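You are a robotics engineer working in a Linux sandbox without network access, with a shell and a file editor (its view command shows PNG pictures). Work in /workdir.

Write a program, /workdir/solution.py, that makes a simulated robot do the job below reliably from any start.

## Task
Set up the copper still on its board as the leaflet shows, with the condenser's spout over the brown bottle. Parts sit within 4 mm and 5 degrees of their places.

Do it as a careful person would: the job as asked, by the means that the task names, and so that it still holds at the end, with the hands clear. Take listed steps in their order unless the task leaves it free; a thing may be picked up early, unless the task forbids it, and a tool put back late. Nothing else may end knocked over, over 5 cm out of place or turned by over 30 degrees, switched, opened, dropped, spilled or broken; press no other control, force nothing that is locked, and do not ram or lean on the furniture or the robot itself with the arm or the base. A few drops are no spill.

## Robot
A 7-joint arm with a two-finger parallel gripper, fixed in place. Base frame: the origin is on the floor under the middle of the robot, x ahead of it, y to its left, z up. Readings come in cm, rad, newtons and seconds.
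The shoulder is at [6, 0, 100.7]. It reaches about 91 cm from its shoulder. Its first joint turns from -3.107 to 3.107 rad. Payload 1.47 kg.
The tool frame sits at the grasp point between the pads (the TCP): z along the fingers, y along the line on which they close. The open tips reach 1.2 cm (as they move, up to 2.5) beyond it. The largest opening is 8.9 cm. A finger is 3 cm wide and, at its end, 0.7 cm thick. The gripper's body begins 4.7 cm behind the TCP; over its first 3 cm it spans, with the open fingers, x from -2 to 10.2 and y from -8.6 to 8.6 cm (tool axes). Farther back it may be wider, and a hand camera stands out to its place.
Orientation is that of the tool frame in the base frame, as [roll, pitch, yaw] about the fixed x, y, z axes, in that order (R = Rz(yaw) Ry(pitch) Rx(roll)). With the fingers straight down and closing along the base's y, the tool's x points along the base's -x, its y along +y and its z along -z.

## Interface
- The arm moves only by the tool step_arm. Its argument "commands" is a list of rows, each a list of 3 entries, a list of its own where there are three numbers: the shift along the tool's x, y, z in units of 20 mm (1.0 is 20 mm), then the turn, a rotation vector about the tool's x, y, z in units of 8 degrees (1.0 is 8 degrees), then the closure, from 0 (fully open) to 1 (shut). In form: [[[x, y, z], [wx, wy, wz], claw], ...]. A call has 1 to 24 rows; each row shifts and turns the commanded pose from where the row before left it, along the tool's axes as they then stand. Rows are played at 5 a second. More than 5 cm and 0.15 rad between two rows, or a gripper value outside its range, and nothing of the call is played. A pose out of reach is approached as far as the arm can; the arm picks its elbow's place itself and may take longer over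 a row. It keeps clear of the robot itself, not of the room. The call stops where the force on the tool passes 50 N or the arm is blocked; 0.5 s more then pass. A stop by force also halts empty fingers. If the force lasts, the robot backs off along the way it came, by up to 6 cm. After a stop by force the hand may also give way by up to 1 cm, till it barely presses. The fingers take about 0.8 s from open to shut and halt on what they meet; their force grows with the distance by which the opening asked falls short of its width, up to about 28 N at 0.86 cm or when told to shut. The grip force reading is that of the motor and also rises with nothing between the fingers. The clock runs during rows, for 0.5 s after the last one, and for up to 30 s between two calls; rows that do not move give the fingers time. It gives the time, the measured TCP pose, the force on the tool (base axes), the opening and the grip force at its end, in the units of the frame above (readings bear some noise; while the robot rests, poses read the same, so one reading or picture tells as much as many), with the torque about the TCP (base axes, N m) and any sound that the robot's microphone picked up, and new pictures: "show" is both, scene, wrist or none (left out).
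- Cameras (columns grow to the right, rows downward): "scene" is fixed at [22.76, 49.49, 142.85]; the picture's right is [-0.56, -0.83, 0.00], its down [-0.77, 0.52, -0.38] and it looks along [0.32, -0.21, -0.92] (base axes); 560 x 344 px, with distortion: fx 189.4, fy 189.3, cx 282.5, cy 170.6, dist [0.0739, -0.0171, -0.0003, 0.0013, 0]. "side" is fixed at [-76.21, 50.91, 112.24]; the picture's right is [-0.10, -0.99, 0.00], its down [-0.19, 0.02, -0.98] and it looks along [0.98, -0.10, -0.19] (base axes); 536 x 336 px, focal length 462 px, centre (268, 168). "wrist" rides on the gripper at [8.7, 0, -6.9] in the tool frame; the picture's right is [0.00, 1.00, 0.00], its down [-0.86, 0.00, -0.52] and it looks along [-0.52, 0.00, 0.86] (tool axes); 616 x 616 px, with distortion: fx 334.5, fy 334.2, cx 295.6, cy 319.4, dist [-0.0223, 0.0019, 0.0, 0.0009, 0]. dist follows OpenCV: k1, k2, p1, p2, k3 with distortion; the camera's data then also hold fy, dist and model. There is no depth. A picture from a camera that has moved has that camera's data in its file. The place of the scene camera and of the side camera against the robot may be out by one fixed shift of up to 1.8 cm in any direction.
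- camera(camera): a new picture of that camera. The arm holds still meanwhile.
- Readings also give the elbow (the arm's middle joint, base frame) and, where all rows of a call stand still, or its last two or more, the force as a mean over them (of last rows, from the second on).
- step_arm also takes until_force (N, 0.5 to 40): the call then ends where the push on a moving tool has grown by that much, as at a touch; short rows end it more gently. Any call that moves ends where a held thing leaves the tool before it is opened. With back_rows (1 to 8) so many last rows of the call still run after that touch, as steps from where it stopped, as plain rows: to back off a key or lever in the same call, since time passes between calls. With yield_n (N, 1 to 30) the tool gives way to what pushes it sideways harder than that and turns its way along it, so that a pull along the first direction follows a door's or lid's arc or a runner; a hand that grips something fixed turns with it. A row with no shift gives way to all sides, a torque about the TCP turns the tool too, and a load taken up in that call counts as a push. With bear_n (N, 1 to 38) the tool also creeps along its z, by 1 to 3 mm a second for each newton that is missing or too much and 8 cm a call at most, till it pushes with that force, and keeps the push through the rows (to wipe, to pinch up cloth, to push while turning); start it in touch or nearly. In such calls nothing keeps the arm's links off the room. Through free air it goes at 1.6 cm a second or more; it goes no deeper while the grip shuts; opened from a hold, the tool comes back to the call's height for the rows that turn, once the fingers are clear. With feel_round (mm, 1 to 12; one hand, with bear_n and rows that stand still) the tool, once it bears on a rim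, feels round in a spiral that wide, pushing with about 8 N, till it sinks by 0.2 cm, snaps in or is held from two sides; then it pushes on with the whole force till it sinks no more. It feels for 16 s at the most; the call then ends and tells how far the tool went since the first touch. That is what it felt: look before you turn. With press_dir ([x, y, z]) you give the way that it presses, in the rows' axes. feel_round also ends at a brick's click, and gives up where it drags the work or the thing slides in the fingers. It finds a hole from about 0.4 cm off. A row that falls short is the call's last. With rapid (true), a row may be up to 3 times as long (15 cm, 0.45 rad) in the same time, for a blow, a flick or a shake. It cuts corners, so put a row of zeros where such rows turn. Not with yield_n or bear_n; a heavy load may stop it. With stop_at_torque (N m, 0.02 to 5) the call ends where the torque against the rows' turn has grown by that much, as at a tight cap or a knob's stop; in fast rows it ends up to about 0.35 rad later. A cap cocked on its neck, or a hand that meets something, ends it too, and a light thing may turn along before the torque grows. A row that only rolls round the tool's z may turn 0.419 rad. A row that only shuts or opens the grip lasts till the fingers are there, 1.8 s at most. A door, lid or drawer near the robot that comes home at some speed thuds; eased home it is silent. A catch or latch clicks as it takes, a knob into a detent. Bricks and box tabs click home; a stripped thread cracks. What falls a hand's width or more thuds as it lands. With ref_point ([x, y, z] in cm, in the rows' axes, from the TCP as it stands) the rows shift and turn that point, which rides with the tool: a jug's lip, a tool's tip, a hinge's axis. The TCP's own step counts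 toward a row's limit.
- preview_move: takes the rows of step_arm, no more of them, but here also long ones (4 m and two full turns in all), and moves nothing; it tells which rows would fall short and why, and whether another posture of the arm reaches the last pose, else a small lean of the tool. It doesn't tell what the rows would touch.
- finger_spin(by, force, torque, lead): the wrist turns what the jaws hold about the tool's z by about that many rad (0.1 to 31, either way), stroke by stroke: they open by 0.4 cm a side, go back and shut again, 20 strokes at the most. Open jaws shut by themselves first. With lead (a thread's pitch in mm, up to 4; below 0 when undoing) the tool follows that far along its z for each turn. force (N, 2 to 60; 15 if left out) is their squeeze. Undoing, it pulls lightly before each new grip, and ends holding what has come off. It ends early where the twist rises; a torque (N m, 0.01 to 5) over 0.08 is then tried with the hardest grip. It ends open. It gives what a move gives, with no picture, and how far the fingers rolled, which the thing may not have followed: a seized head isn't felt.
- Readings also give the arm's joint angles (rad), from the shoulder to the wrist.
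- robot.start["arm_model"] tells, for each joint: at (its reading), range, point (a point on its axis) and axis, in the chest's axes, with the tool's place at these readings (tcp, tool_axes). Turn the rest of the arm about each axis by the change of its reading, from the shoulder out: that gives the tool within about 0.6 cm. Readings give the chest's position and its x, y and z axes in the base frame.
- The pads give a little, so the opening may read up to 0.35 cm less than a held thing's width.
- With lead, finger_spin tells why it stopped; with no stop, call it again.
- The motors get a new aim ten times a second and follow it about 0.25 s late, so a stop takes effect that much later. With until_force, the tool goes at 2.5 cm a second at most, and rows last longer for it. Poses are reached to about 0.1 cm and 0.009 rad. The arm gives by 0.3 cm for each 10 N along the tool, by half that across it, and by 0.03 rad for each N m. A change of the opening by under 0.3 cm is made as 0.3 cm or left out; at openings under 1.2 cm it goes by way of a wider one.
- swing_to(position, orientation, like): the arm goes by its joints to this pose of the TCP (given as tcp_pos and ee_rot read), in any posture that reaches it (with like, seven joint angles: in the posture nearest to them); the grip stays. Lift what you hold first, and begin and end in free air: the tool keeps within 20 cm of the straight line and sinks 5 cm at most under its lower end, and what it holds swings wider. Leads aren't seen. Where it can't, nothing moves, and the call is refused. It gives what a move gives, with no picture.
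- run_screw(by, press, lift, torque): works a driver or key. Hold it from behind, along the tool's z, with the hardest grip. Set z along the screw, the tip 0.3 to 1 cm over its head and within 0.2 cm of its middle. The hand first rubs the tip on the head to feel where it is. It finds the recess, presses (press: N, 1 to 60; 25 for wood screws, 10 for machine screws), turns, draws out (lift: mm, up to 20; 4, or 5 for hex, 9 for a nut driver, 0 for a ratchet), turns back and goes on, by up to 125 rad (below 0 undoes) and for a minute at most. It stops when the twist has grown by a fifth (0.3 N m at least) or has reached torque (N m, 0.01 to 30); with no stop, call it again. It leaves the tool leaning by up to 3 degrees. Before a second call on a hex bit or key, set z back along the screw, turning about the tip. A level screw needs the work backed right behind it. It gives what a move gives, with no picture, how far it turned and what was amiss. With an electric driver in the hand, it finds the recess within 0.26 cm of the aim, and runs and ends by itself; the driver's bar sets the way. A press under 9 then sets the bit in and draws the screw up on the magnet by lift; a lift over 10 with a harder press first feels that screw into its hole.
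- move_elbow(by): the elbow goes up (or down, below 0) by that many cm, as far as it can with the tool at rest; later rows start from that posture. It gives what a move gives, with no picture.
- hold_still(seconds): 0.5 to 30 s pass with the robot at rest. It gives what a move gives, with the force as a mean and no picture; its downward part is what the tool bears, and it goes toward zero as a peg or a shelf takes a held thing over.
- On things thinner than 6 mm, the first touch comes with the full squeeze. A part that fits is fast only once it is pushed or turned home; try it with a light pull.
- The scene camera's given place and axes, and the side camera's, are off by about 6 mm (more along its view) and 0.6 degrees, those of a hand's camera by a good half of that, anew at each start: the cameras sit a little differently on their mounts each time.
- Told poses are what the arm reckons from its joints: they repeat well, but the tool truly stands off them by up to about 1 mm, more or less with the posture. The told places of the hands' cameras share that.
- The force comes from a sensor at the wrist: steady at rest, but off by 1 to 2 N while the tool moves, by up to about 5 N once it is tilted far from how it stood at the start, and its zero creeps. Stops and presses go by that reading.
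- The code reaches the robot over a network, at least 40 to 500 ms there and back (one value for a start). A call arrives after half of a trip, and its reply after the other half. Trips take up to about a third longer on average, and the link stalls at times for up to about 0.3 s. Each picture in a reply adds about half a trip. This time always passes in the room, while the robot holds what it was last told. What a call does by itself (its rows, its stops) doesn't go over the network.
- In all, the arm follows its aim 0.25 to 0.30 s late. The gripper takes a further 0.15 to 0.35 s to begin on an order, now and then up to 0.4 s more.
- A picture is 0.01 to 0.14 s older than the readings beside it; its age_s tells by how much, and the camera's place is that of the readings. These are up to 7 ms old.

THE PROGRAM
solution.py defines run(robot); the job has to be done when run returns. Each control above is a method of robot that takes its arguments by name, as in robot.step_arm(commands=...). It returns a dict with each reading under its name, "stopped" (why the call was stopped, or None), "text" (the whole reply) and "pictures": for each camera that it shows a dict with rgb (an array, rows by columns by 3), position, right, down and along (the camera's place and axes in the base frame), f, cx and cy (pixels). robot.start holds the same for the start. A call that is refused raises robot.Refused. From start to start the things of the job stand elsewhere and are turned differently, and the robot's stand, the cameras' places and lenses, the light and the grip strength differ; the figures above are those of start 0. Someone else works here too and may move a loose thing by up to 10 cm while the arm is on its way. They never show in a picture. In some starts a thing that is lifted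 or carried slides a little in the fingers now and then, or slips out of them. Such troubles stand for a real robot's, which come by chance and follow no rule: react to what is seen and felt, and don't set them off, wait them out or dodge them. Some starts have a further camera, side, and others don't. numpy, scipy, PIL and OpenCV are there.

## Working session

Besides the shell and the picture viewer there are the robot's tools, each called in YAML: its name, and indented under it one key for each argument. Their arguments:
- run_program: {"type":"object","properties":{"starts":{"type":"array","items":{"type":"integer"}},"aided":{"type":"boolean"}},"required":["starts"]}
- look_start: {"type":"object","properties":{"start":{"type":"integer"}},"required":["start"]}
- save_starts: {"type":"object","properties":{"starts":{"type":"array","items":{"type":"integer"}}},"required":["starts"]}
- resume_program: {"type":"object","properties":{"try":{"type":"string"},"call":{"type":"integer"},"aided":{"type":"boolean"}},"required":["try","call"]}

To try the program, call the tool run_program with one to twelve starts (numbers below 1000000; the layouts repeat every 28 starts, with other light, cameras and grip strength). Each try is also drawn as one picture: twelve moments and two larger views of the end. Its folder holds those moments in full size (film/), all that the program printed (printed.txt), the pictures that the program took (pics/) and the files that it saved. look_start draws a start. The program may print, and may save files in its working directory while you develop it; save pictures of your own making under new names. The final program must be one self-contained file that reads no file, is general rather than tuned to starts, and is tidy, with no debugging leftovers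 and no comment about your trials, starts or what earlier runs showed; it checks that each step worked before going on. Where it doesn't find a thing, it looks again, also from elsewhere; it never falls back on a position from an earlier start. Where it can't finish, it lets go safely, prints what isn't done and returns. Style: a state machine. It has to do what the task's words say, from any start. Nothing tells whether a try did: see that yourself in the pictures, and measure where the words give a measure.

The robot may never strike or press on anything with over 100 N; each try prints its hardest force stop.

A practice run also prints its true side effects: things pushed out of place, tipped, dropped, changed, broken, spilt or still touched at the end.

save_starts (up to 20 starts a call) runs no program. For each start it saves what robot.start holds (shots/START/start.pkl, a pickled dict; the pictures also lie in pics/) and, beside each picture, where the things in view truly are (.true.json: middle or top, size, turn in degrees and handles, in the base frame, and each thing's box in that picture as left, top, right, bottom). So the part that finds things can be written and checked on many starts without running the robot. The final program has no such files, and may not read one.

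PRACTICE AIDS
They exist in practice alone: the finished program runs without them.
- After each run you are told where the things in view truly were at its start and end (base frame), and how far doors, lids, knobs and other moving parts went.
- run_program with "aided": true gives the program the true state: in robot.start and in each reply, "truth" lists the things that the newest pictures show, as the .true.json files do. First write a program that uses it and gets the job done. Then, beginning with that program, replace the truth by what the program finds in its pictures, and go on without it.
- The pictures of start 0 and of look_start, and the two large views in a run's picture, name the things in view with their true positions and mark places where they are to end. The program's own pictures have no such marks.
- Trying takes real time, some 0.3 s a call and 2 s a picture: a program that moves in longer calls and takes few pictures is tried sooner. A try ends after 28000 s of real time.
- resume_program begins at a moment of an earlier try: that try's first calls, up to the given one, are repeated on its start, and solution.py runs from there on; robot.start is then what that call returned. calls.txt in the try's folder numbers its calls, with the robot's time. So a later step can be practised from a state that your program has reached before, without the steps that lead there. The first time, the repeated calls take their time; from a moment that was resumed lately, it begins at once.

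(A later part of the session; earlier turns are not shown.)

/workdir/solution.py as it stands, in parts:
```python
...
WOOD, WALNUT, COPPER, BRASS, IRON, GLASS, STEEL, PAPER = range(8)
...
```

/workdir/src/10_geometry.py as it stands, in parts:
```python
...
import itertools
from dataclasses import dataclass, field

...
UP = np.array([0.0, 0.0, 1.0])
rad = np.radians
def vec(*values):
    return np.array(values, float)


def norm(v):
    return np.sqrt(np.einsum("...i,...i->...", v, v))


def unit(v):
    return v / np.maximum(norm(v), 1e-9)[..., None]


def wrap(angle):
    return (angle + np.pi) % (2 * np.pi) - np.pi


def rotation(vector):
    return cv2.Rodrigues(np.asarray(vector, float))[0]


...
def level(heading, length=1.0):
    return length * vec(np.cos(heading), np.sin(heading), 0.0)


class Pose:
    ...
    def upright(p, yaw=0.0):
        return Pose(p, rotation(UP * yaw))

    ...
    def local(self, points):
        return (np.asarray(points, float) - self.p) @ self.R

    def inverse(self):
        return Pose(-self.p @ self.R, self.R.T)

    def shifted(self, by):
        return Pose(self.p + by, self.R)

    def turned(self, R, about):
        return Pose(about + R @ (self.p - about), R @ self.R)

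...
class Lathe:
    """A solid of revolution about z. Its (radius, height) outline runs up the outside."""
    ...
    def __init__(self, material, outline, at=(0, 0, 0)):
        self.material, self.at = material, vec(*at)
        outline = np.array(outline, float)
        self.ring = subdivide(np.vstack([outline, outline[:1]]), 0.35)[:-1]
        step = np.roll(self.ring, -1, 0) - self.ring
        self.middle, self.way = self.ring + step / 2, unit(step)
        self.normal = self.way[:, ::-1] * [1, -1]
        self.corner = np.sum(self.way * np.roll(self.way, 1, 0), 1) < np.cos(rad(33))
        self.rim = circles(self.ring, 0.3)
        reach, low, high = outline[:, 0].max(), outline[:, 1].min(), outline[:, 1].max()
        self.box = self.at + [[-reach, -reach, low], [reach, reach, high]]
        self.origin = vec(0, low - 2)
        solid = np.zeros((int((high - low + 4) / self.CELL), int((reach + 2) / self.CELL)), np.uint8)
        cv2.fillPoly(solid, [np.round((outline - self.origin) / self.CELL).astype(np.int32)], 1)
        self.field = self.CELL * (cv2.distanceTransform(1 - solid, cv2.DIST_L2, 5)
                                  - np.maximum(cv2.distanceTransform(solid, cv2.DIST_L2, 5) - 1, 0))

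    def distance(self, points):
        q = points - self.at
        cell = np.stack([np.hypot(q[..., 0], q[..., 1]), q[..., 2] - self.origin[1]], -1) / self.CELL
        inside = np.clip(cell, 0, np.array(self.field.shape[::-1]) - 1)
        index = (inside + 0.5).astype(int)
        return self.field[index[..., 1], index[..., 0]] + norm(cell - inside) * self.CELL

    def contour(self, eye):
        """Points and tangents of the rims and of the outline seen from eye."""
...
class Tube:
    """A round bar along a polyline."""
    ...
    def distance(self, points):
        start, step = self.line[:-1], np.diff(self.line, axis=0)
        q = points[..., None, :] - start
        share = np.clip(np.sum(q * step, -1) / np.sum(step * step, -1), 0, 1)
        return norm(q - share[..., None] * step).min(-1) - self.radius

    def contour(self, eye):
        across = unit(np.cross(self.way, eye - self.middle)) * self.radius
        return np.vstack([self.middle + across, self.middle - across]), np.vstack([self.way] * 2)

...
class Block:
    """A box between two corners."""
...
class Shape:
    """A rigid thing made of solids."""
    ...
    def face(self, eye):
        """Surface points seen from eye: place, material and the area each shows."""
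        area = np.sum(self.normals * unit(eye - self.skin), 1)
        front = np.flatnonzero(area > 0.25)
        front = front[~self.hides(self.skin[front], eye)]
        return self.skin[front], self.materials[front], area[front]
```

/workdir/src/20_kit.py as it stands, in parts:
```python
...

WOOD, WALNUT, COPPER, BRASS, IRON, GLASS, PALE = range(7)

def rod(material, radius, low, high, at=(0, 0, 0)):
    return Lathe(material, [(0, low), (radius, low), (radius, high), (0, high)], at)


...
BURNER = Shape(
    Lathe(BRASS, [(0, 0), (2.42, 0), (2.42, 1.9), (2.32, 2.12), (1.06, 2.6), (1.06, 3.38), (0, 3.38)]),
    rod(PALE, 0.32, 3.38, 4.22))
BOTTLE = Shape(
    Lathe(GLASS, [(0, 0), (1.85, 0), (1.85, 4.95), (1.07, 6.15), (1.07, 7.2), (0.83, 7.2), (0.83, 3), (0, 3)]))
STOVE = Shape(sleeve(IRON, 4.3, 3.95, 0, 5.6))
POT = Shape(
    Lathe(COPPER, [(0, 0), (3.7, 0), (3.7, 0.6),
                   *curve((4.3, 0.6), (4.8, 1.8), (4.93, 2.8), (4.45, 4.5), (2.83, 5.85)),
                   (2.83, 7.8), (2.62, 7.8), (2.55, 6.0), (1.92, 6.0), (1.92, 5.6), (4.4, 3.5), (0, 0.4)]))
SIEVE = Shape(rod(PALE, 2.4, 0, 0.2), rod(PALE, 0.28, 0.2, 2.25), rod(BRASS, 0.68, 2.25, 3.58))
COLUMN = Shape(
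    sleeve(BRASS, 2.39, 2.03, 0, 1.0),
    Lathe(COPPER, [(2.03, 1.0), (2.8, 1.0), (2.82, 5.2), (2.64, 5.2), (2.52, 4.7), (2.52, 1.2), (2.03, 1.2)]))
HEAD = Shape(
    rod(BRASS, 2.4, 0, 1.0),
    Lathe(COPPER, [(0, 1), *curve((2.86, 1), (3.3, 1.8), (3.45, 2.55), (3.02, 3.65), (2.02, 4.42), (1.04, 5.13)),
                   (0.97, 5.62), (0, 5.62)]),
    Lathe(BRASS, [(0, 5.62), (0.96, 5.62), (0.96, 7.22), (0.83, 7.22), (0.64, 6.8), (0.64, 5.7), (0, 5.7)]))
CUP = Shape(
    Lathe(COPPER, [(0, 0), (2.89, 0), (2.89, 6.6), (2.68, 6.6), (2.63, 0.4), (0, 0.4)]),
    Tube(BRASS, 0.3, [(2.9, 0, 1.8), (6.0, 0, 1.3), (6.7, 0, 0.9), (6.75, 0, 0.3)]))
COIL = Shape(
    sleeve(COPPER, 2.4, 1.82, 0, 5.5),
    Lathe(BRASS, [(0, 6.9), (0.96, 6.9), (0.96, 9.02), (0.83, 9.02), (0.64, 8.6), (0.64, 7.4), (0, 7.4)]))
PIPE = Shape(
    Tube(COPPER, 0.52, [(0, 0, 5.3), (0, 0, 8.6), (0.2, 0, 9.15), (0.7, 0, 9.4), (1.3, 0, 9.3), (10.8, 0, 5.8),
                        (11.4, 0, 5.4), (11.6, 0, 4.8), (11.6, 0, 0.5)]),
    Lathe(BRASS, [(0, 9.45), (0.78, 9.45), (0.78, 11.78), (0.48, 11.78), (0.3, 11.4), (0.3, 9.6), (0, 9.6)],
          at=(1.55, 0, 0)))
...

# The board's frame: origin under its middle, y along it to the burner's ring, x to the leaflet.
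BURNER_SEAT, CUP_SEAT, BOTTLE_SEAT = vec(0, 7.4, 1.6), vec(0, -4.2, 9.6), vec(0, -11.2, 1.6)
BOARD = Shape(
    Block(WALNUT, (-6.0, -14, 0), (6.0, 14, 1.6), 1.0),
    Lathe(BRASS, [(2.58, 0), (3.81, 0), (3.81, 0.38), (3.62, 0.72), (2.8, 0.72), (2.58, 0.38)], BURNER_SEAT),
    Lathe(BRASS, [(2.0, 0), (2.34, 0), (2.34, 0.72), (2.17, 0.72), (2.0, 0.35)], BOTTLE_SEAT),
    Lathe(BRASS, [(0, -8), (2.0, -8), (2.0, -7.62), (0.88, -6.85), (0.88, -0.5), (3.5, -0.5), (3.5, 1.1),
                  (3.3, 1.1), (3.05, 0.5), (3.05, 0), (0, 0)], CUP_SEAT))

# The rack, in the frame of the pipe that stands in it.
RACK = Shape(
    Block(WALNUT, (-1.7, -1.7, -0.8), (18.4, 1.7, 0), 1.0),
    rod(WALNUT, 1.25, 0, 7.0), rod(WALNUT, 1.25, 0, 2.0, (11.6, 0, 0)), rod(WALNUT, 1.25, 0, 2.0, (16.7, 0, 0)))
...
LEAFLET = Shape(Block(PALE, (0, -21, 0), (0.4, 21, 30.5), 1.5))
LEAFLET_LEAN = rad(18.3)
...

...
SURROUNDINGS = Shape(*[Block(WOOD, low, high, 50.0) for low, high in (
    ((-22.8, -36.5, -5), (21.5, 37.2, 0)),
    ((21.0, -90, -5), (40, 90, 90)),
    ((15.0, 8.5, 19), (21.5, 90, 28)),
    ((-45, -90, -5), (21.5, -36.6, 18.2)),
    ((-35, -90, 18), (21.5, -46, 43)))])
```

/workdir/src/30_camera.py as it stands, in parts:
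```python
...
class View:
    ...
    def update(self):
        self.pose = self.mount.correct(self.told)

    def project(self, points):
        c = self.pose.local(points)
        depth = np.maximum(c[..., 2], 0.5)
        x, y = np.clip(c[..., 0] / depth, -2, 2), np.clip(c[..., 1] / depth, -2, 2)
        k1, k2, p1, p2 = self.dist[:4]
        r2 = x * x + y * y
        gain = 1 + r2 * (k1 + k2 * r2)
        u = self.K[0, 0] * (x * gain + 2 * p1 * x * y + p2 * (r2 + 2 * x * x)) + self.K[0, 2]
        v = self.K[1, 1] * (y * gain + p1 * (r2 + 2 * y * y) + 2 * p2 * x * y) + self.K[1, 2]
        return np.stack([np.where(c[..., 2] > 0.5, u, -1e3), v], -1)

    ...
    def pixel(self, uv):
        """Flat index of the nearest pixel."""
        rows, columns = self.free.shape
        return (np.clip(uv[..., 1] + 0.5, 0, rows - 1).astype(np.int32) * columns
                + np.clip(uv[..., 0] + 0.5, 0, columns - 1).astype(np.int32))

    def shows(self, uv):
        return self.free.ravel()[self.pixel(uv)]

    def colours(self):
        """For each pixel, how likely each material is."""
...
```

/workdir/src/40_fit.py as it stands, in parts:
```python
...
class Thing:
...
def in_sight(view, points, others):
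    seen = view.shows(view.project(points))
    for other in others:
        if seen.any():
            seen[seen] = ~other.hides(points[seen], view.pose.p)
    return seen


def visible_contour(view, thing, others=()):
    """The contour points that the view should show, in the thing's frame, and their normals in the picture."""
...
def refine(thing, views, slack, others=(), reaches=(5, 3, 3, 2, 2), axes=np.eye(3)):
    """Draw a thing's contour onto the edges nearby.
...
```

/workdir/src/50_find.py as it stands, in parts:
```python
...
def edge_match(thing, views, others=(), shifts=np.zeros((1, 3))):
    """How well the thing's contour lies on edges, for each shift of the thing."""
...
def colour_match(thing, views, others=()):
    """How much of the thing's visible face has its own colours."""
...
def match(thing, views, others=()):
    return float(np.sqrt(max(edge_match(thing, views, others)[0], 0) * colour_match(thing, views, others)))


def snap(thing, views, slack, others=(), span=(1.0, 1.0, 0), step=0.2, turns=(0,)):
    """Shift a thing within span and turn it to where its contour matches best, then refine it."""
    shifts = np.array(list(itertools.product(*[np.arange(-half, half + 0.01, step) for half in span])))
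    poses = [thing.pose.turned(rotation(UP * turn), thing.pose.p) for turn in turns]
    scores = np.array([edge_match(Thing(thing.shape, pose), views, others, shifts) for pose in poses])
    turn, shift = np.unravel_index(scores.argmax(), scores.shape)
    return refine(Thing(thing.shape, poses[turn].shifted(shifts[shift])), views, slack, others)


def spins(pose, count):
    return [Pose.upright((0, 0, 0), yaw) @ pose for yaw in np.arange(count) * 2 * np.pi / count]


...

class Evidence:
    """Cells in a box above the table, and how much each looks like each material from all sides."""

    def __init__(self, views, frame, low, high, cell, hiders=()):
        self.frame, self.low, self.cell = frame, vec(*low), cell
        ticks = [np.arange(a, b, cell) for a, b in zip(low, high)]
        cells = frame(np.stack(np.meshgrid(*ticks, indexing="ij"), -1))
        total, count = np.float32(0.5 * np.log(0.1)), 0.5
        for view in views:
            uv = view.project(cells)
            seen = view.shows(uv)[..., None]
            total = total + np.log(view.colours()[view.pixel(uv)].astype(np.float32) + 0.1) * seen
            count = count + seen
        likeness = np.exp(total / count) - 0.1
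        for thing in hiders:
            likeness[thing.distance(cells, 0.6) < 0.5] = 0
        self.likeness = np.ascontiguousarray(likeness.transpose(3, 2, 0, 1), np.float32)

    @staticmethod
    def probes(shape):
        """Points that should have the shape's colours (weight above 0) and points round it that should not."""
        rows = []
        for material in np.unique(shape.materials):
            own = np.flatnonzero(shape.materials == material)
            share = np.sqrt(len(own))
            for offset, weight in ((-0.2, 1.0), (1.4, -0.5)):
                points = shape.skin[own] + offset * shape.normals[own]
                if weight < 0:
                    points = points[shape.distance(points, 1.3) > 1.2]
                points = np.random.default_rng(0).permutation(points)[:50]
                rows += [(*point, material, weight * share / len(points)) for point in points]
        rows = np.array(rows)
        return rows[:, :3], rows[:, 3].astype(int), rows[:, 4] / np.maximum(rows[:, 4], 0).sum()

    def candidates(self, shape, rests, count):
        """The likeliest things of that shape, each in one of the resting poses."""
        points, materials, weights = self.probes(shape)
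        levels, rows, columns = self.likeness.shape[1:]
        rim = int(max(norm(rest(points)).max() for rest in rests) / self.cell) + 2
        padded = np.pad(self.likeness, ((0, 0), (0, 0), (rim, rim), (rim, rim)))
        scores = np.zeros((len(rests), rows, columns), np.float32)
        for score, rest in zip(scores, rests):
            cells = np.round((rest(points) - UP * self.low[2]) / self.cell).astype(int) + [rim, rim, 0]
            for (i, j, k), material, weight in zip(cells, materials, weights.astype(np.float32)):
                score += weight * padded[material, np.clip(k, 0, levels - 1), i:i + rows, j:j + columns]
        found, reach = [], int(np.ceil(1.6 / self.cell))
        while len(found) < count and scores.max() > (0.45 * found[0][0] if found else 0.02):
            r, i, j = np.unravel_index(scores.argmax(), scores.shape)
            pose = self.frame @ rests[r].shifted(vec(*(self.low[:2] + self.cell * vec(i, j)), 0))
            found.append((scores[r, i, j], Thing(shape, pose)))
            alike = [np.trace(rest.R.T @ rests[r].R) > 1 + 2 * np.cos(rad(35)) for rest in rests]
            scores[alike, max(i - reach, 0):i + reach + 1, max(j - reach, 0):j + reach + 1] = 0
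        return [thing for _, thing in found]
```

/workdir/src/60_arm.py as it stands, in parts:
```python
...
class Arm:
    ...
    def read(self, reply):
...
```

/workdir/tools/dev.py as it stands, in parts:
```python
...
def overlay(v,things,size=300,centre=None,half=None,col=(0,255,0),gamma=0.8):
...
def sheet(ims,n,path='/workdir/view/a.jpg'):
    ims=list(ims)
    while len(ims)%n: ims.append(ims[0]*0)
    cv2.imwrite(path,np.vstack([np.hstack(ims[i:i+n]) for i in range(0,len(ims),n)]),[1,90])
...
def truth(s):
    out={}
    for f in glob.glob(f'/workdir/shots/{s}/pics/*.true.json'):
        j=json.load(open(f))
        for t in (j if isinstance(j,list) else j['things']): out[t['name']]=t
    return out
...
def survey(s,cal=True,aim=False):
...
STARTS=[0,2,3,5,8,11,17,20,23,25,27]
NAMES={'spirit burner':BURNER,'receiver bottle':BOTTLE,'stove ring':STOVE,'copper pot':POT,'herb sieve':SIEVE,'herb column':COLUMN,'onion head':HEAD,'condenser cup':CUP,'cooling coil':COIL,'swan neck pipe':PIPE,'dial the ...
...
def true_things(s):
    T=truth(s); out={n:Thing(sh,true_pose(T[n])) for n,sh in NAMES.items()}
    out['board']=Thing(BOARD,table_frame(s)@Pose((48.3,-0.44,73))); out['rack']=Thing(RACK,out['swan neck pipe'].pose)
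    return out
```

View /workdir/view/a.jpg

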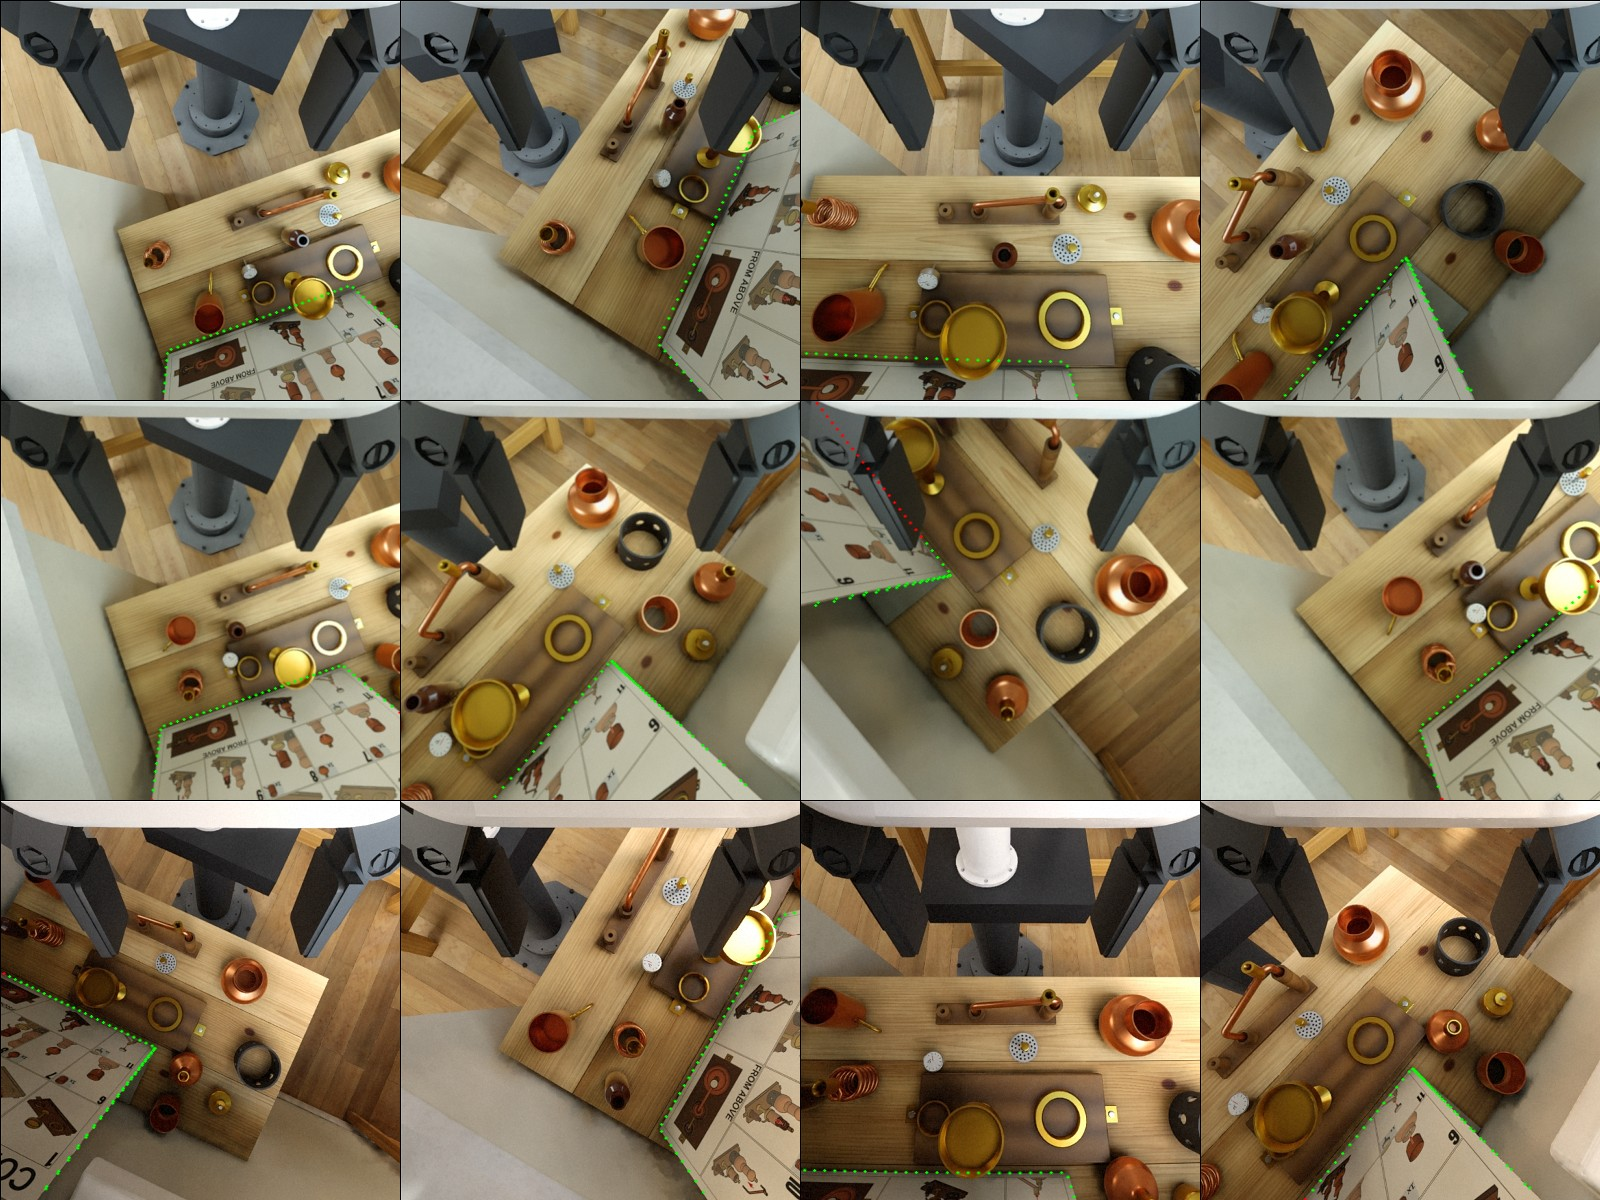

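```bash
cd /workdir; python - <<'E'
s=open('/workdir/src/20_kit.py').read()
a=s.index("# The board's frame"); b=s.index("# The rack, in")
s=s[:a]+'''# The board's frame: origin under its middle, y along it to the burner's ring, x to the leaflet.
PLANK = Shape(Block(WALNUT, (-6.0, -14, 0), (6.0, 14, 1.6), 1.0))
BIG_RING = Shape(Lathe(BRASS, [(2.58, 0), (3.81, 0), (3.81, 0.38), (3.62, 0.72), (2.8, 0.72), (2.58, 0.38)]))
SMALL_RING = Shape(Lathe(BRASS, [(2.0, 0), (2.34, 0), (2.34, 0.72), (2.17, 0.72), (2.0, 0.35)]))
STAND = Shape(Lathe(BRASS, [(0, 0), (2.0, 0), (2.0, 0.38), (0.88, 1.15), (0.88, 7.5), (3.5, 7.5), (3.5, 9.1),
                            (3.3, 9.1), (3.05, 8.5), (3.05, 8.0), (0, 8.0)]))
FITTINGS = {"plank": (PLANK, (0, 0, 0)), "big ring": (BIG_RING, (0, 7.35, 1.6)),
            "stand": (STAND, (0, -4.18, 1.6)), "small ring": (SMALL_RING, (0, -11.13, 1.6))}
BOARD = Shape(PLANK.solids[0], *[Lathe(BRASS, shape.solids[0].outline, at)
                                 for shape, at in FITTINGS.values() if shape is not PLANK])

'''+s[b:]
s=s.replace("LEAFLET_PROP = Shape(Block(PALE, (0, -21, -4), (5, 21, 20), 5.0), Block(PALE, (5, -21, -4), (13.5, 21, 6), 5.0))",
"LEAFLET_PROP = Shape(Block(PALE, (0.5, -21, 0), (6, 21, 20), 5.0), Block(PALE, (6, -21, 0), (13.5, 21, 8), 5.0))")
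s+='''

@dataclass(frozen=True)
class Hold:
    """A round stretch of a part that the fingers can take, between the heights low and high."""
    width: float
    low: float
    high: float
    out: float = 0.0  # how far along the part's x the stretch lies
    aside: float = 0.0  # how far beside the part's axis the fingers close, to take a wall
    cost: float = 0.0


@dataclass(frozen=True)
class Part:
    name: str
    shape: Shape
    base: str  # what it goes on
    seat: float  # the height of its foot over the foot of its base
    depth: float  # how far it goes in
    holds: tuple
    keyed: bool = False  # whether its turn about its own axis matters


PARTS = {part.name: part for part in (
    Part("burner", BURNER, "big ring", 0.0, 0.72, (Hold(4.84, 0.9, 1.9),)),
    Part("bottle", BOTTLE, "small ring", 0.0, 0.72, (Hold(3.7, 2.9, 4.95), Hold(2.14, 6.15, 7.2, cost=0.5))),
    Part("stove", STOVE, "big ring", 0.0, 0.72, (Hold(8.6, 3.4, 5.6),)),
    Part("pot", POT, "stove", 4.2, 1.4, (Hold(5.66, 6.05, 7.8),)),
    Part("sieve", SIEVE, "pot", 6.0, 1.8, (Hold(1.36, 1.95, 3.58),)),
    Part("column", COLUMN, "pot", 6.8, 1.0, (Hold(5.64, 2.7, 5.2),)),
    Part("head", HEAD, "column", 4.2, 1.0, (Hold(1.92, 5.4, 7.22),)),
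    Part("cup", CUP, "stand", 8.0, 1.1, (Hold(5.78, 4.0, 6.6),), keyed=True),
    Part("coil", COIL, "cup", 0.4, 6.2, (Hold(1.92, 7.0, 9.02),)),
    Part("pipe", PIPE, "coil", 7.4, 1.6, (Hold(1.56, 10.15, 11.78, out=1.55),), keyed=True),
    Part("thermometer", DIAL, "pipe", 9.6, 2.2, (Hold(2.96, 2.1, 3.68),)))}
PIPE_SPAN, WELL = 11.6, vec(1.55, 0, 0)
CUP_BODY, SPOUT = Shape(CUP.solids[0]), Shape(CUP.solids[1])
'''
s=s.replace("Tube(COPPER, 0.52, [(0, 0, 5.3)","Tube(COPPER, 0.52, [(0, 0, 5.5)")
open('/workdir/src/20_kit.py','w').write(s)

s=open('/workdir/src/10_geometry.py').read()
s=s.replace("        outline = np.array(outline, float)\n","        self.outline = outline = np.array(outline, float)\n")
s=s.replace("from dataclasses import dataclass, field","from collections import Counter\nfrom dataclasses import dataclass")
open('/workdir/src/10_geometry.py','w').write(s)

s=open('/workdir/src/30_camera.py').read()
s=s.replace('''    def project(self, points):''','''    def imagined(self, tool):
        """What would be in sight with the hand at another pose."""
        view = copy.copy(self)
        view.pose, view.tool = tool @ self.tool.inverse() @ self.pose, tool
        return view

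    def project(self, points):''')
open('/workdir/src/30_camera.py','w').write(s)

s=open('/workdir/src/50_find.py').read()
a=s.index('def snap'); b=s.index('def spins')
s=s[:a]+'''def snap(thing, views, slack, others=(), span=(1.0, 1.0, 0), turns=(0,), axes=np.eye(3), about=UP):
    """Shift a thing within span and turn it to where its contour matches best, then refine it."""
    step = max(2.2 * min(norm(view.pose.p - thing.centre) / view.K[0, 0] for view in views), max(span) / 20)
    shifts = np.array(list(itertools.product(*[step * np.arange(-int(half / step), int(half / step) + 1)
                                               for half in span]))) @ axes.T
    poses = [thing.pose.turned(rotation(about * turn), thing.centre) for turn in turns]
    scores = np.array([edge_match(Thing(thing.shape, pose), views, others, shifts) for pose in poses])
    turn, shift = np.unravel_index(scores.argmax(), scores.shape)
    return refine(Thing(thing.shape, poses[turn].shifted(shifts[shift])), views, slack, others, axes=axes)


def share_in_sight(thing, view, others):
    whole = len(thing.shape.contour(thing.pose.local(view.pose.p))[0])
    return len(visible_contour(view, thing, others)[0]) / max(whole, 1)


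def resting(shape, turn, lift=0.0):
    """The shape's pose when turned and let down onto the ground, with its middle over the origin."""
    pose = Pose(R=rotation(turn))
    return pose.shifted(-pose(shape.centre) * [1, 1, 0] + UP * (lift - pose(shape.skin)[:, 2].min()))


def fallen_rests(shape):
    """The ways in which a shape can lie, or lean on something."""
    if shape is PIPE:
        turns = [vec(side * np.pi / 2, 0, 0) for side in (-1, 1)]
    else:
        outline = np.vstack([solid.outline for solid in shape.solids])
        hull = ConvexHull(np.vstack([outline, outline * [-1, 1]]))
        turns = [vec(0, lean, 0) for lean in rad([20, 40])]
        turns += [vec(0, np.arctan2(out, -up), 0) for (out, up, _), ends in zip(hull.equations, hull.simplices)
                  if out > -1e-6 and up > -0.7 and norm(np.subtract(*hull.points[ends])) > 1.0]
    return [resting(shape, turn, lift) for turn in turns for lift in (0, 1.2)]


'''+s[s.index('class Evidence'):]
a=s.index('class Evidence')
s=s[:a]+'''class Evidence:
    """Cells in a box above the table, and how much each looks like each material from all sides."""

    def __init__(self, views, frame, low, high, cell):
        self.frame, self.low, self.cell = frame, vec(*low), cell
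        ticks = [np.arange(a, b, cell) for a, b in zip(low, high)]
        self.cells = frame(np.stack(np.meshgrid(*ticks, indexing="ij"), -1)).transpose(2, 0, 1, 3)
        total, count = np.float32(0.5 * np.log(0.1)), 0.5
        for view in views:
            uv = view.project(self.cells)
            seen = view.shows(uv)[..., None]
            total = total + np.log(view.colours()[view.pixel(uv)].astype(np.float32) + 0.1) * seen
            count = count + seen
        self.likeness = np.ascontiguousarray((np.exp(total / count) - 0.1).transpose(3, 0, 1, 2), np.float32)

    def explain(self, thing):
        """Clear the cells that a known thing accounts for."""
        self.likeness[:, thing.distance(self.cells, 0.8) < 0.7] = 0

    @staticmethod
    def probes(shape, rest):
        """Points that should have the shape's colours (weight above 0) and points round it that should not."""
        eyes = [rest.local(level(heading, 15) + 30 * UP) for heading in (0, 2.1, 4.2)]
        points, materials, _ = (np.concatenate(column) for column in zip(*[shape.face(eye) for eye in eyes]))
        chosen = np.random.default_rng(0).permutation(len(points))[:70]
        points, materials = rest(points[chosen]), materials[chosen]
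        halo = points + 1.4 * unit((points - rest(shape.centre)) * [1, 1, 0])
        free = shape.distance(rest.local(halo), 1.0) > 0.9
        weights = np.r_[np.full(len(points), 1 / len(points)), np.full(free.sum(), -0.5 / max(free.sum(), 1))]
        return np.vstack([points, halo[free]]), np.r_[materials, materials[free]], weights.astype(np.float32)

    def candidates(self, shape, rests, spins, count):
        """The likeliest things of that shape, each in one of the resting poses and turned on the table."""
        levels, rows, columns = self.likeness.shape[1:]
        rim = int((norm(np.ptp(shape.bounds.box, axis=0)) + 2) / self.cell) + 1
        padded = np.pad(self.likeness, ((0, 0), (0, 0), (rim, rim), (rim, rim)))
        poses, scores = [], []
        for rest in rests:
            points, materials, weights = self.probes(shape, rest)
            for yaw in np.arange(spins) * 2 * np.pi / spins:
                spin = Pose.upright((0, 0, 0), yaw)
                cells = np.round((spin(points) - UP * self.low[2]) / self.cell).astype(int) + [rim, rim, 0]
                poses.append(spin @ rest)
                scores.append(sum(weight * padded[material, min(max(k, 0), levels - 1), i:i + rows, j:j + columns]
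                                  for (i, j, k), material, weight in zip(cells.tolist(), materials, weights)))
        scores, found, reach = np.array(scores), [], int(np.ceil(1.6 / self.cell))
        least = max(0.3 * scores.max(), 0.02)
        while len(found) < count and scores.max() > least:
            r, i, j = np.unravel_index(scores.argmax(), scores.shape)
            found.append(Thing(shape, self.frame @ poses[r].shifted(vec(*(self.low[:2] + self.cell * vec(i, j)), 0))))
            alike = [np.trace(pose.R.T @ poses[r].R) > 1 + 2 * np.cos(rad(30)) for pose in poses]
            scores[alike, max(i - reach, 0):i + reach + 1, max(j - reach, 0):j + reach + 1] = 0
        return found
'''
open('/workdir/src/50_find.py','w').write(s)
E
cat > src/55_bench.py <<'E'


# ---------------------------------------------------------------------------
# What is known of the table
# ---------------------------------------------------------------------------

# How far a fit may shift along, and turn about, x, y and z.
STANDING = (0.5, 0.5, 0, 0, 0, 0)
STANDING_KEYED = (0.5, 0.5, 0, 0, 0, 0.08)
TUMBLED = (0.5, 0.5, 0.5, 0.15, 0.15, 0.15)
SURE = 0.33


def find_board(views, height, around):
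    """The board's pose, or None."""
    evidence = Evidence(views, Pose(around * [1, 1, 0] + UP * height), (-60, -60, 0), (60, 60, 11.5), 0.9)
    boards = [snap(board, views, (1, 1, 0.7, 0, 0, 0.06), span=(1.4, 1.4, 1.0), turns=rad([-4, -2, 0, 2, 4]))
              for board in evidence.candidates(BOARD, [Pose()], 60, 3)]
    best = max(boards, key=lambda board: match(board, views), default=None)
    return best.pose if best and match(best, views) > 0.38 else None


def with_spout(body, views, others):
    """The cup whose body is given, turned so that its spout lies where the views show it."""
    poses = [body.pose @ Pose.upright((0, 0, 0), yaw) for yaw in rad(np.arange(0, 360, 6))]
    tints = [colour_match(Thing(SPOUT, pose), views, [body, *others]) for pose in poses]
    poses = [poses[i] @ Pose.upright((0, 0, 0), yaw) for i in np.argsort(tints)[-3:] for yaw in rad([-2, 0, 2])]
    return Thing(CUP, max(poses, key=lambda pose: match(Thing(SPOUT, pose), views, [body, *others])))


class Bench:
    """The board, what stands round it, and the parts whose places are known."""

    def __init__(self, frame):
        self.things = {}
        self.set_board(frame)
        self.set_leaflet(frame @ Pose((6, -10, 0), rotation(vec(0, LEAFLET_LEAN, 0))))

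    def set_board(self, frame):
        self.frame = frame
        self.things.update({name: Thing(shape, frame @ Pose(at)) for name, (shape, at) in FITTINGS.items()})

    def set_leaflet(self, pose):
        self.things.update(leaflet=Thing(LEAFLET, pose), prop=Thing(LEAFLET_PROP, pose))

    def others(self, *names):
        return [thing for name, thing in self.things.items() if name not in names]

    def obstacles(self, *names):
        return self.others(*names) + [Thing(SURROUNDINGS, self.frame)]

    def missing(self):
        return [part for part in PARTS.values() if part.name not in self.things]

    def measure_fixtures(self, views):
        board = snap(Thing(BOARD, self.frame), views, (1, 1, 0.7, 0, 0, 0.04), span=(0.8, 0.8, 0.8))
        self.set_board(board.pose)
        self.set_leaflet(snap(self.things["leaflet"], views, (0.5, 0.5, 0, 0, 0, 0.03), [board],
                              span=(3, 7, 0), turns=rad(np.arange(-5, 6))).pose)

    def guesses(self, part, evidence, views, fallen):
        """Fits of a part to the places where the evidence is best."""
        known = self.others()
        shape = CUP_BODY if part.shape is CUP else part.shape
        if fallen:
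            rough = evidence.candidates(shape, fallen_rests(shape), 24, 12)
            fits = [snap(thing, views, TUMBLED, known, (1, 1, 0.6), rad([-6, 0, 6])) for thing in rough]
            return [refine(thing, views, TUMBLED, known) for thing in fits]
        if shape is PIPE:
            rough = evidence.candidates(PIPE, [Pose(UP * -RACK.bounds.box[0, 2])], 60, 3)
            return [snap(thing, views, STANDING_KEYED, known, turns=rad([-3, 0, 3])) for thing in rough]
        rough = evidence.candidates(shape, [Pose(), Pose(UP * PLANK.height)], 1, 7)
        return [snap(thing, views, STANDING, known) for thing in rough]

    def overlaps(self, thing):
        return any(norm((thing.centre - other.centre)[:2]) < 2.5 and other.shape is not STOVE
                   for name, other in self.things.items() if name in PARTS)

    def search(self, views):
        """Look for the missing parts in the views, first standing, then fallen."""
        evidence = Evidence(views, self.frame, (-26, -40, 0), (23, 40, 12.5), 0.6)
        for thing in self.others():
            evidence.explain(thing)
        options = []
        for fallen, least in ((False, 0.42), (False, 0.37), (True, SURE)):
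            options += [(match(thing, views, self.others()), part, thing)
                        for part in self.missing() for thing in self.guesses(part, evidence, views, fallen)]
            for score, part, thing in sorted(options, key=lambda option: -option[0]):
                if score > least and part.name not in self.things and not self.overlaps(thing):
                    self.things[part.name] = with_spout(thing, views, self.others()) if part.shape is CUP else thing
                    evidence.explain(self.things[part.name])
        if "pipe" in self.things and "rack" not in self.things:
            self.things["rack"] = Thing(RACK, self.things["pipe"].pose)
E
cat > /tmp/a.py <<'E'
exec(open('/workdir/tools/dev.py').read())
for s in STARTS:
    m,V=survey(s); T=true_things(s); t=time.time()
    f=find_board(V[:3],73.6,V[1].pose.p); b=Bench(f); t1=time.time(); b.measure_fixtures(V); t2=time.time(); b.search(V[3:]); out=[]
    for (n,sh),p in zip(NAMES.items(),PARTS):
        th=b.things.get(p)
        if th is None: out.append(p+' MISSING'); continue
        tr=truth(s)[n]; e=norm(th.pose.p-T[n].pose.p) if tr['tilt']<5 else norm(th.centre-tr['centre'])
        out.append('%s %.1f/%d'%(p[:4],e,100*match(th,V[3:],b.others(p)))+(' y%.0f'%np.degrees(wrap(th.pose.yaw-T[n].pose.yaw)) if PARTS[p].keyed else '')+(' lean%.0f(%d)'%(np.degrees(th.pose.lean),tr['tilt']) if th.pose.lean>.02 or tr['tilt']>2 else ''))
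    print('%2d'%s,*out,'%.0f %.0f %.0f'%(t1-t,t2-t1,time.time()-t2))
E
python /tmp/a.py
```

```text
 0 burn 0.2/52 bott 0.1/43 stov 0.2/57 pot 0.1/52 siev 0.2/64 colu 0.2/42 head 0.1/51 cup 0.2/47 y1 coil 0.2/47 pipe 0.1/45 y0 ther 0.9/55 lean0(37) 1 1 6
 2 burn 0.0/51 bott 0.0/42 stov 0.0/56 pot 0.1/53 siev 0.1/65 colu 0.1/54 head 0.1/52 cup 0.1/49 y-0 coil 0.0/47 pipe 0.0/46 y0 ther 0.1/59 1 1 5
 3 burn 0.1/51 bott 0.2/38 stov 0.1/51 pot 0.1/51 siev 0.1/57 colu 0.1/54 head 0.1/50 cup 0.2/46 y2 coil 0.2/44 pipe 0.1/44 y0 ther 22.3/33 lean0(92) 1 1 6
 5 burn 0.1/50 bott 0.1/42 stov 0.0/54 pot 0.1/51 siev 0.0/60 colu 0.0/49 head 0.1/47 cup 0.1/47 y-2 coil 0.0/47 pipe 0.0/45 y0 ther 0.0/67 1 1 5
 8 burn 0.1/57 bott 0.1/45 stov 0.1/60 pot 0.1/53 siev 0.1/64 colu 0.1/48 head 0.2/52 cup 0.1/52 y1 coil 0.1/47 pipe 0.1/47 y0 ther 0.1/67 1 1 5Traceback (most recent call last):
  File "/tmp/a.py", line 4, in <module>
    f=find_board(V[:3],73.6,V[1].pose.p); b=Bench(f); t1=time.time(); b.measure_fixtures(V); t2=time.time(); b.search(V[3:]); out=[]
                                            ~~~~~^^^
  File "/workdir/src/55_bench.py", line 36, in __init__
    self.set_board(frame)
    ~~~~~~~~~~~~~~^^^^^^^
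  File "/workdir/src/55_bench.py", line 41, in set_board
    self.things.update({name: Thing(shape, frame @ Pose(at)) for name, (shape, at) in FITTINGS.items()})
                                           ~~~~~~^~~~~~~~~~
TypeError: unsupported operand type(s) for @: 'NoneType' and 'Pose'
```

```bash
cd /workdir; cat > /tmp/a.py <<'E'
exec(open('/workdir/tools/dev.py').read())
for s in (11,17,20,23,25,27,14):
    m,V=survey(s); T=true_things(s); V=V[:3]
    ev=Evidence(V,Pose(V[1].pose.p*[1,1,0]+UP*73.6),(-60,-60,0),(60,60,11.5),0.9)
    print(s,[(T['board'].pose.local(c.pose.p).round().tolist(),round(np.degrees(wrap(c.pose.yaw-T['board'].pose.yaw)))) for c in ev.candidates(BOARD,[Pose()],60,4)])
ims=[]
for s in (3,0,20):
    m,V=survey(s); c=np.array(truth(s)['dial thermometer']['centre'])
    L=[v for v in V[3:] if v.shows(v.project(c))]
    for v in (L*3)[:6]: ims.append(overlay(v,[],260,v.project(c),36))
sheet(ims,6)
E
python /tmp/a.py
```

```text
11 [([0.0, -8.0, 1.0], -165), ([-2.0, -9.0, 1.0], 165), ([3.0, -0.0, 1.0], -15), ([-1.0, -2.0, 1.0], 3)]
17 [([-2.0, 0.0, 1.0], 33), ([-1.0, 0.0, 1.0], 3), ([2.0, -8.0, 1.0], -153), ([-4.0, -2.0, 1.0], 57)]
20 [([1.0, -9.0, 1.0], -165), ([-3.0, -7.0, 1.0], 147), ([4.0, -6.0, 1.0], -99), ([-1.0, -9.0, 1.0], 165)]
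23 [([-0.0, -8.0, 1.0], 165), ([-0.0, 0.0, 1.0], 3), ([1.0, -8.0, 1.0], -165), ([-3.0, -3.0, 1.0], 57)]
25 [([-3.0, -1.0, 1.0], 39), ([-0.0, -0.0, 1.0], 15), ([2.0, -1.0, 1.0], -33), ([-4.0, -5.0, 1.0], 105)]
27 [([-1.0, -7.0, 1.0], 174), ([0.0, 1.0, 1.0], 6), ([-3.0, -6.0, 1.0], 150), ([4.0, -2.0, 1.0], -60)]
14 [([0.0, -8.0, 1.0], -165), ([-2.0, -7.0, 1.0], 159), ([1.0, 0.0, 1.0], 15), ([-4.0, -4.0, 1.0], 105)]
```

View /workdir/view/a.jpg

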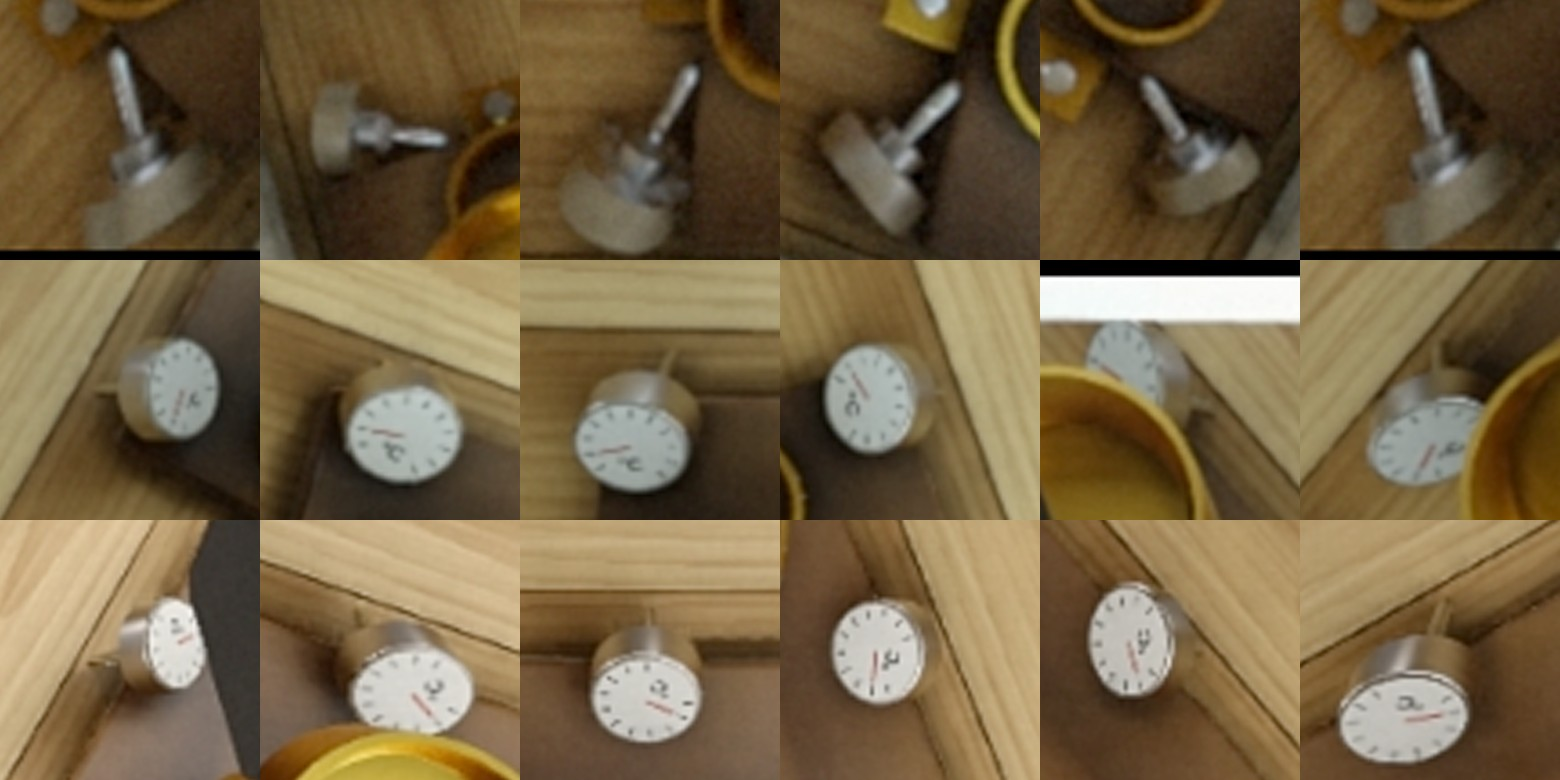

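```bash
cd /workdir; python - <<'E'
s=open('/workdir/src/50_find.py').read()
a=s.index("        chosen = np.random.default_rng(0)"); b=s.index("    def candidates")
s=s[:a]+'''        rows = []
        for material in np.unique(materials):
            own = rest(points[materials == material])
            chosen = np.random.default_rng(0).permutation(own)[:45]
            halo = chosen + 1.4 * unit((chosen - rest(shape.centre)) * [1, 1, 0])
            for group, weight in ((chosen, 1.0), (halo[shape.distance(rest.local(halo), 1.0) > 0.9], -0.5)):
                rows += [(*point, material, weight * np.sqrt(len(own)) / len(chosen)) for point in group]
        rows = np.array(rows, np.float32)
        return rows[:, :3], rows[:, 3].astype(int), rows[:, 4] / np.maximum(rows[:, 4], 0).sum()

'''+s[b:]
open('/workdir/src/50_find.py','w').write(s)
s=open('/workdir/src/20_kit.py').read()
s=s.replace("PALE = range(7)","PALE, STEEL = range(8)")
s=s.replace("DIAL = Shape(rod(PALE, 0.2, 0, 2.5), rod(PALE, 1.48, 2.5, 3.68))","""DIAL = Shape(
    Lathe(STEEL, [(0, 0), (0.2, 0.3), (0.2, 1.95), (0.58, 1.95), (0.58, 2.55), (1.48, 2.55), (1.48, 3.68), (0, 3.68)]),
    rod(PALE, 1.36, 3.6, 3.7))""")
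s=s.replace('"pipe", 9.6, 2.2,','"pipe", 9.83, 1.95,')
open('/workdir/src/20_kit.py','w').write(s)
E
cat > /tmp/a.py <<'E'
exec(open('/workdir/tools/dev.py').read())
rows=[];ims=[]
for s in STARTS:
    m,V=survey(s); T=true_things(s); th=T['dial thermometer']; t=truth(s)['dial thermometer']; O=[o for o in T.values() if o is not th]
    if t['tilt']>5:
        best=None
        for yaw in rad(np.arange(0,360,15)):
            p=Pose.upright(t['centre'],yaw)@Pose(R=rotation(vec(0,rad(t['tilt']),0)))@Pose(-DIAL.centre)
            r=snap(Thing(DIAL,p),V[3:],TUMBLED,O,(.7,.7,.5)); e=edge_match(r,V[3:],O)[0]
            if best is None or e>best[0]: best=(e,r)
        th=best[1]; print(s,best[0],T['board'].pose.local(th.pose.p),T['board'].pose.R.T@th.pose.axis,np.degrees(th.pose.lean))
        ims+=[overlay(v,[(DIAL,th.pose)],260) for v in ([v for v in V[3:] if v.shows(v.project(th.centre))]*3)[:6]]
    for v in V[3:]:
        im=cv2.GaussianBlur(v.rgb.astype(np.float32),(0,0),1.2).reshape(-1,3)
        p,mat,ar=DIAL.face(th.pose.local(v.pose.p)); p=th.pose(p); ok=in_sight(v,p,O)&(ar>0.5)&(mat==STEEL)
        L=np.log(im[v.pixel(v.project(p[ok]))]+8); rows.append(np.c_[(L[:,0]+L[:,1])/2-5,L[:,0]-L[:,1],L[:,1]-L[:,2],np.full(len(L),s)])
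D=np.vstack(rows)
for s in STARTS: I=D[:,3]==s; print(s,I.sum(),D[I,:3].mean(0),D[I,:3].std(0))
sheet(ims,6)
E
python /tmp/a.py
```

```text
0 0.4570013799821414 [ -7.12 -12.25   0.47] [0.61 0.05 0.79] 37.494524927074686
3 0.2067375598668723 [  2.04 -13.68   1.52] [ 0.89 -0.46 -0.04] 92.19401274096943
20 0.4549004545163562 [-7.31 -0.51  0.44] [0.61 0.02 0.79] 37.48142787589731
0 235 [-0.15  0.01  0.14] [0.28 0.09 0.17]
2 194 [0.15 0.05 0.11] [0.29 0.09 0.16]
3 119 [-0.51  0.05  0.13] [0.25 0.07 0.12]
5 184 [ 0.11 -0.01  0.12] [0.23 0.06 0.14]
8 184 [0.09 0.02 0.06] [0.25 0.06 0.07]
11 155 [0.23 0.06 0.15] [0.21 0.07 0.13]
17 205 [ 0.01 -0.01  0.05] [0.45 0.09 0.13]
20 279 [0.07 0.08 0.13] [0.27 0.08 0.16]
23 205 [0.13 0.01 0.1 ] [0.25 0.07 0.14]
25 192 [-0.01  0.06  0.11] [0.31 0.11 0.16]
27 185 [0.1  0.06 0.08] [0.28 0.06 0.1 ]
```

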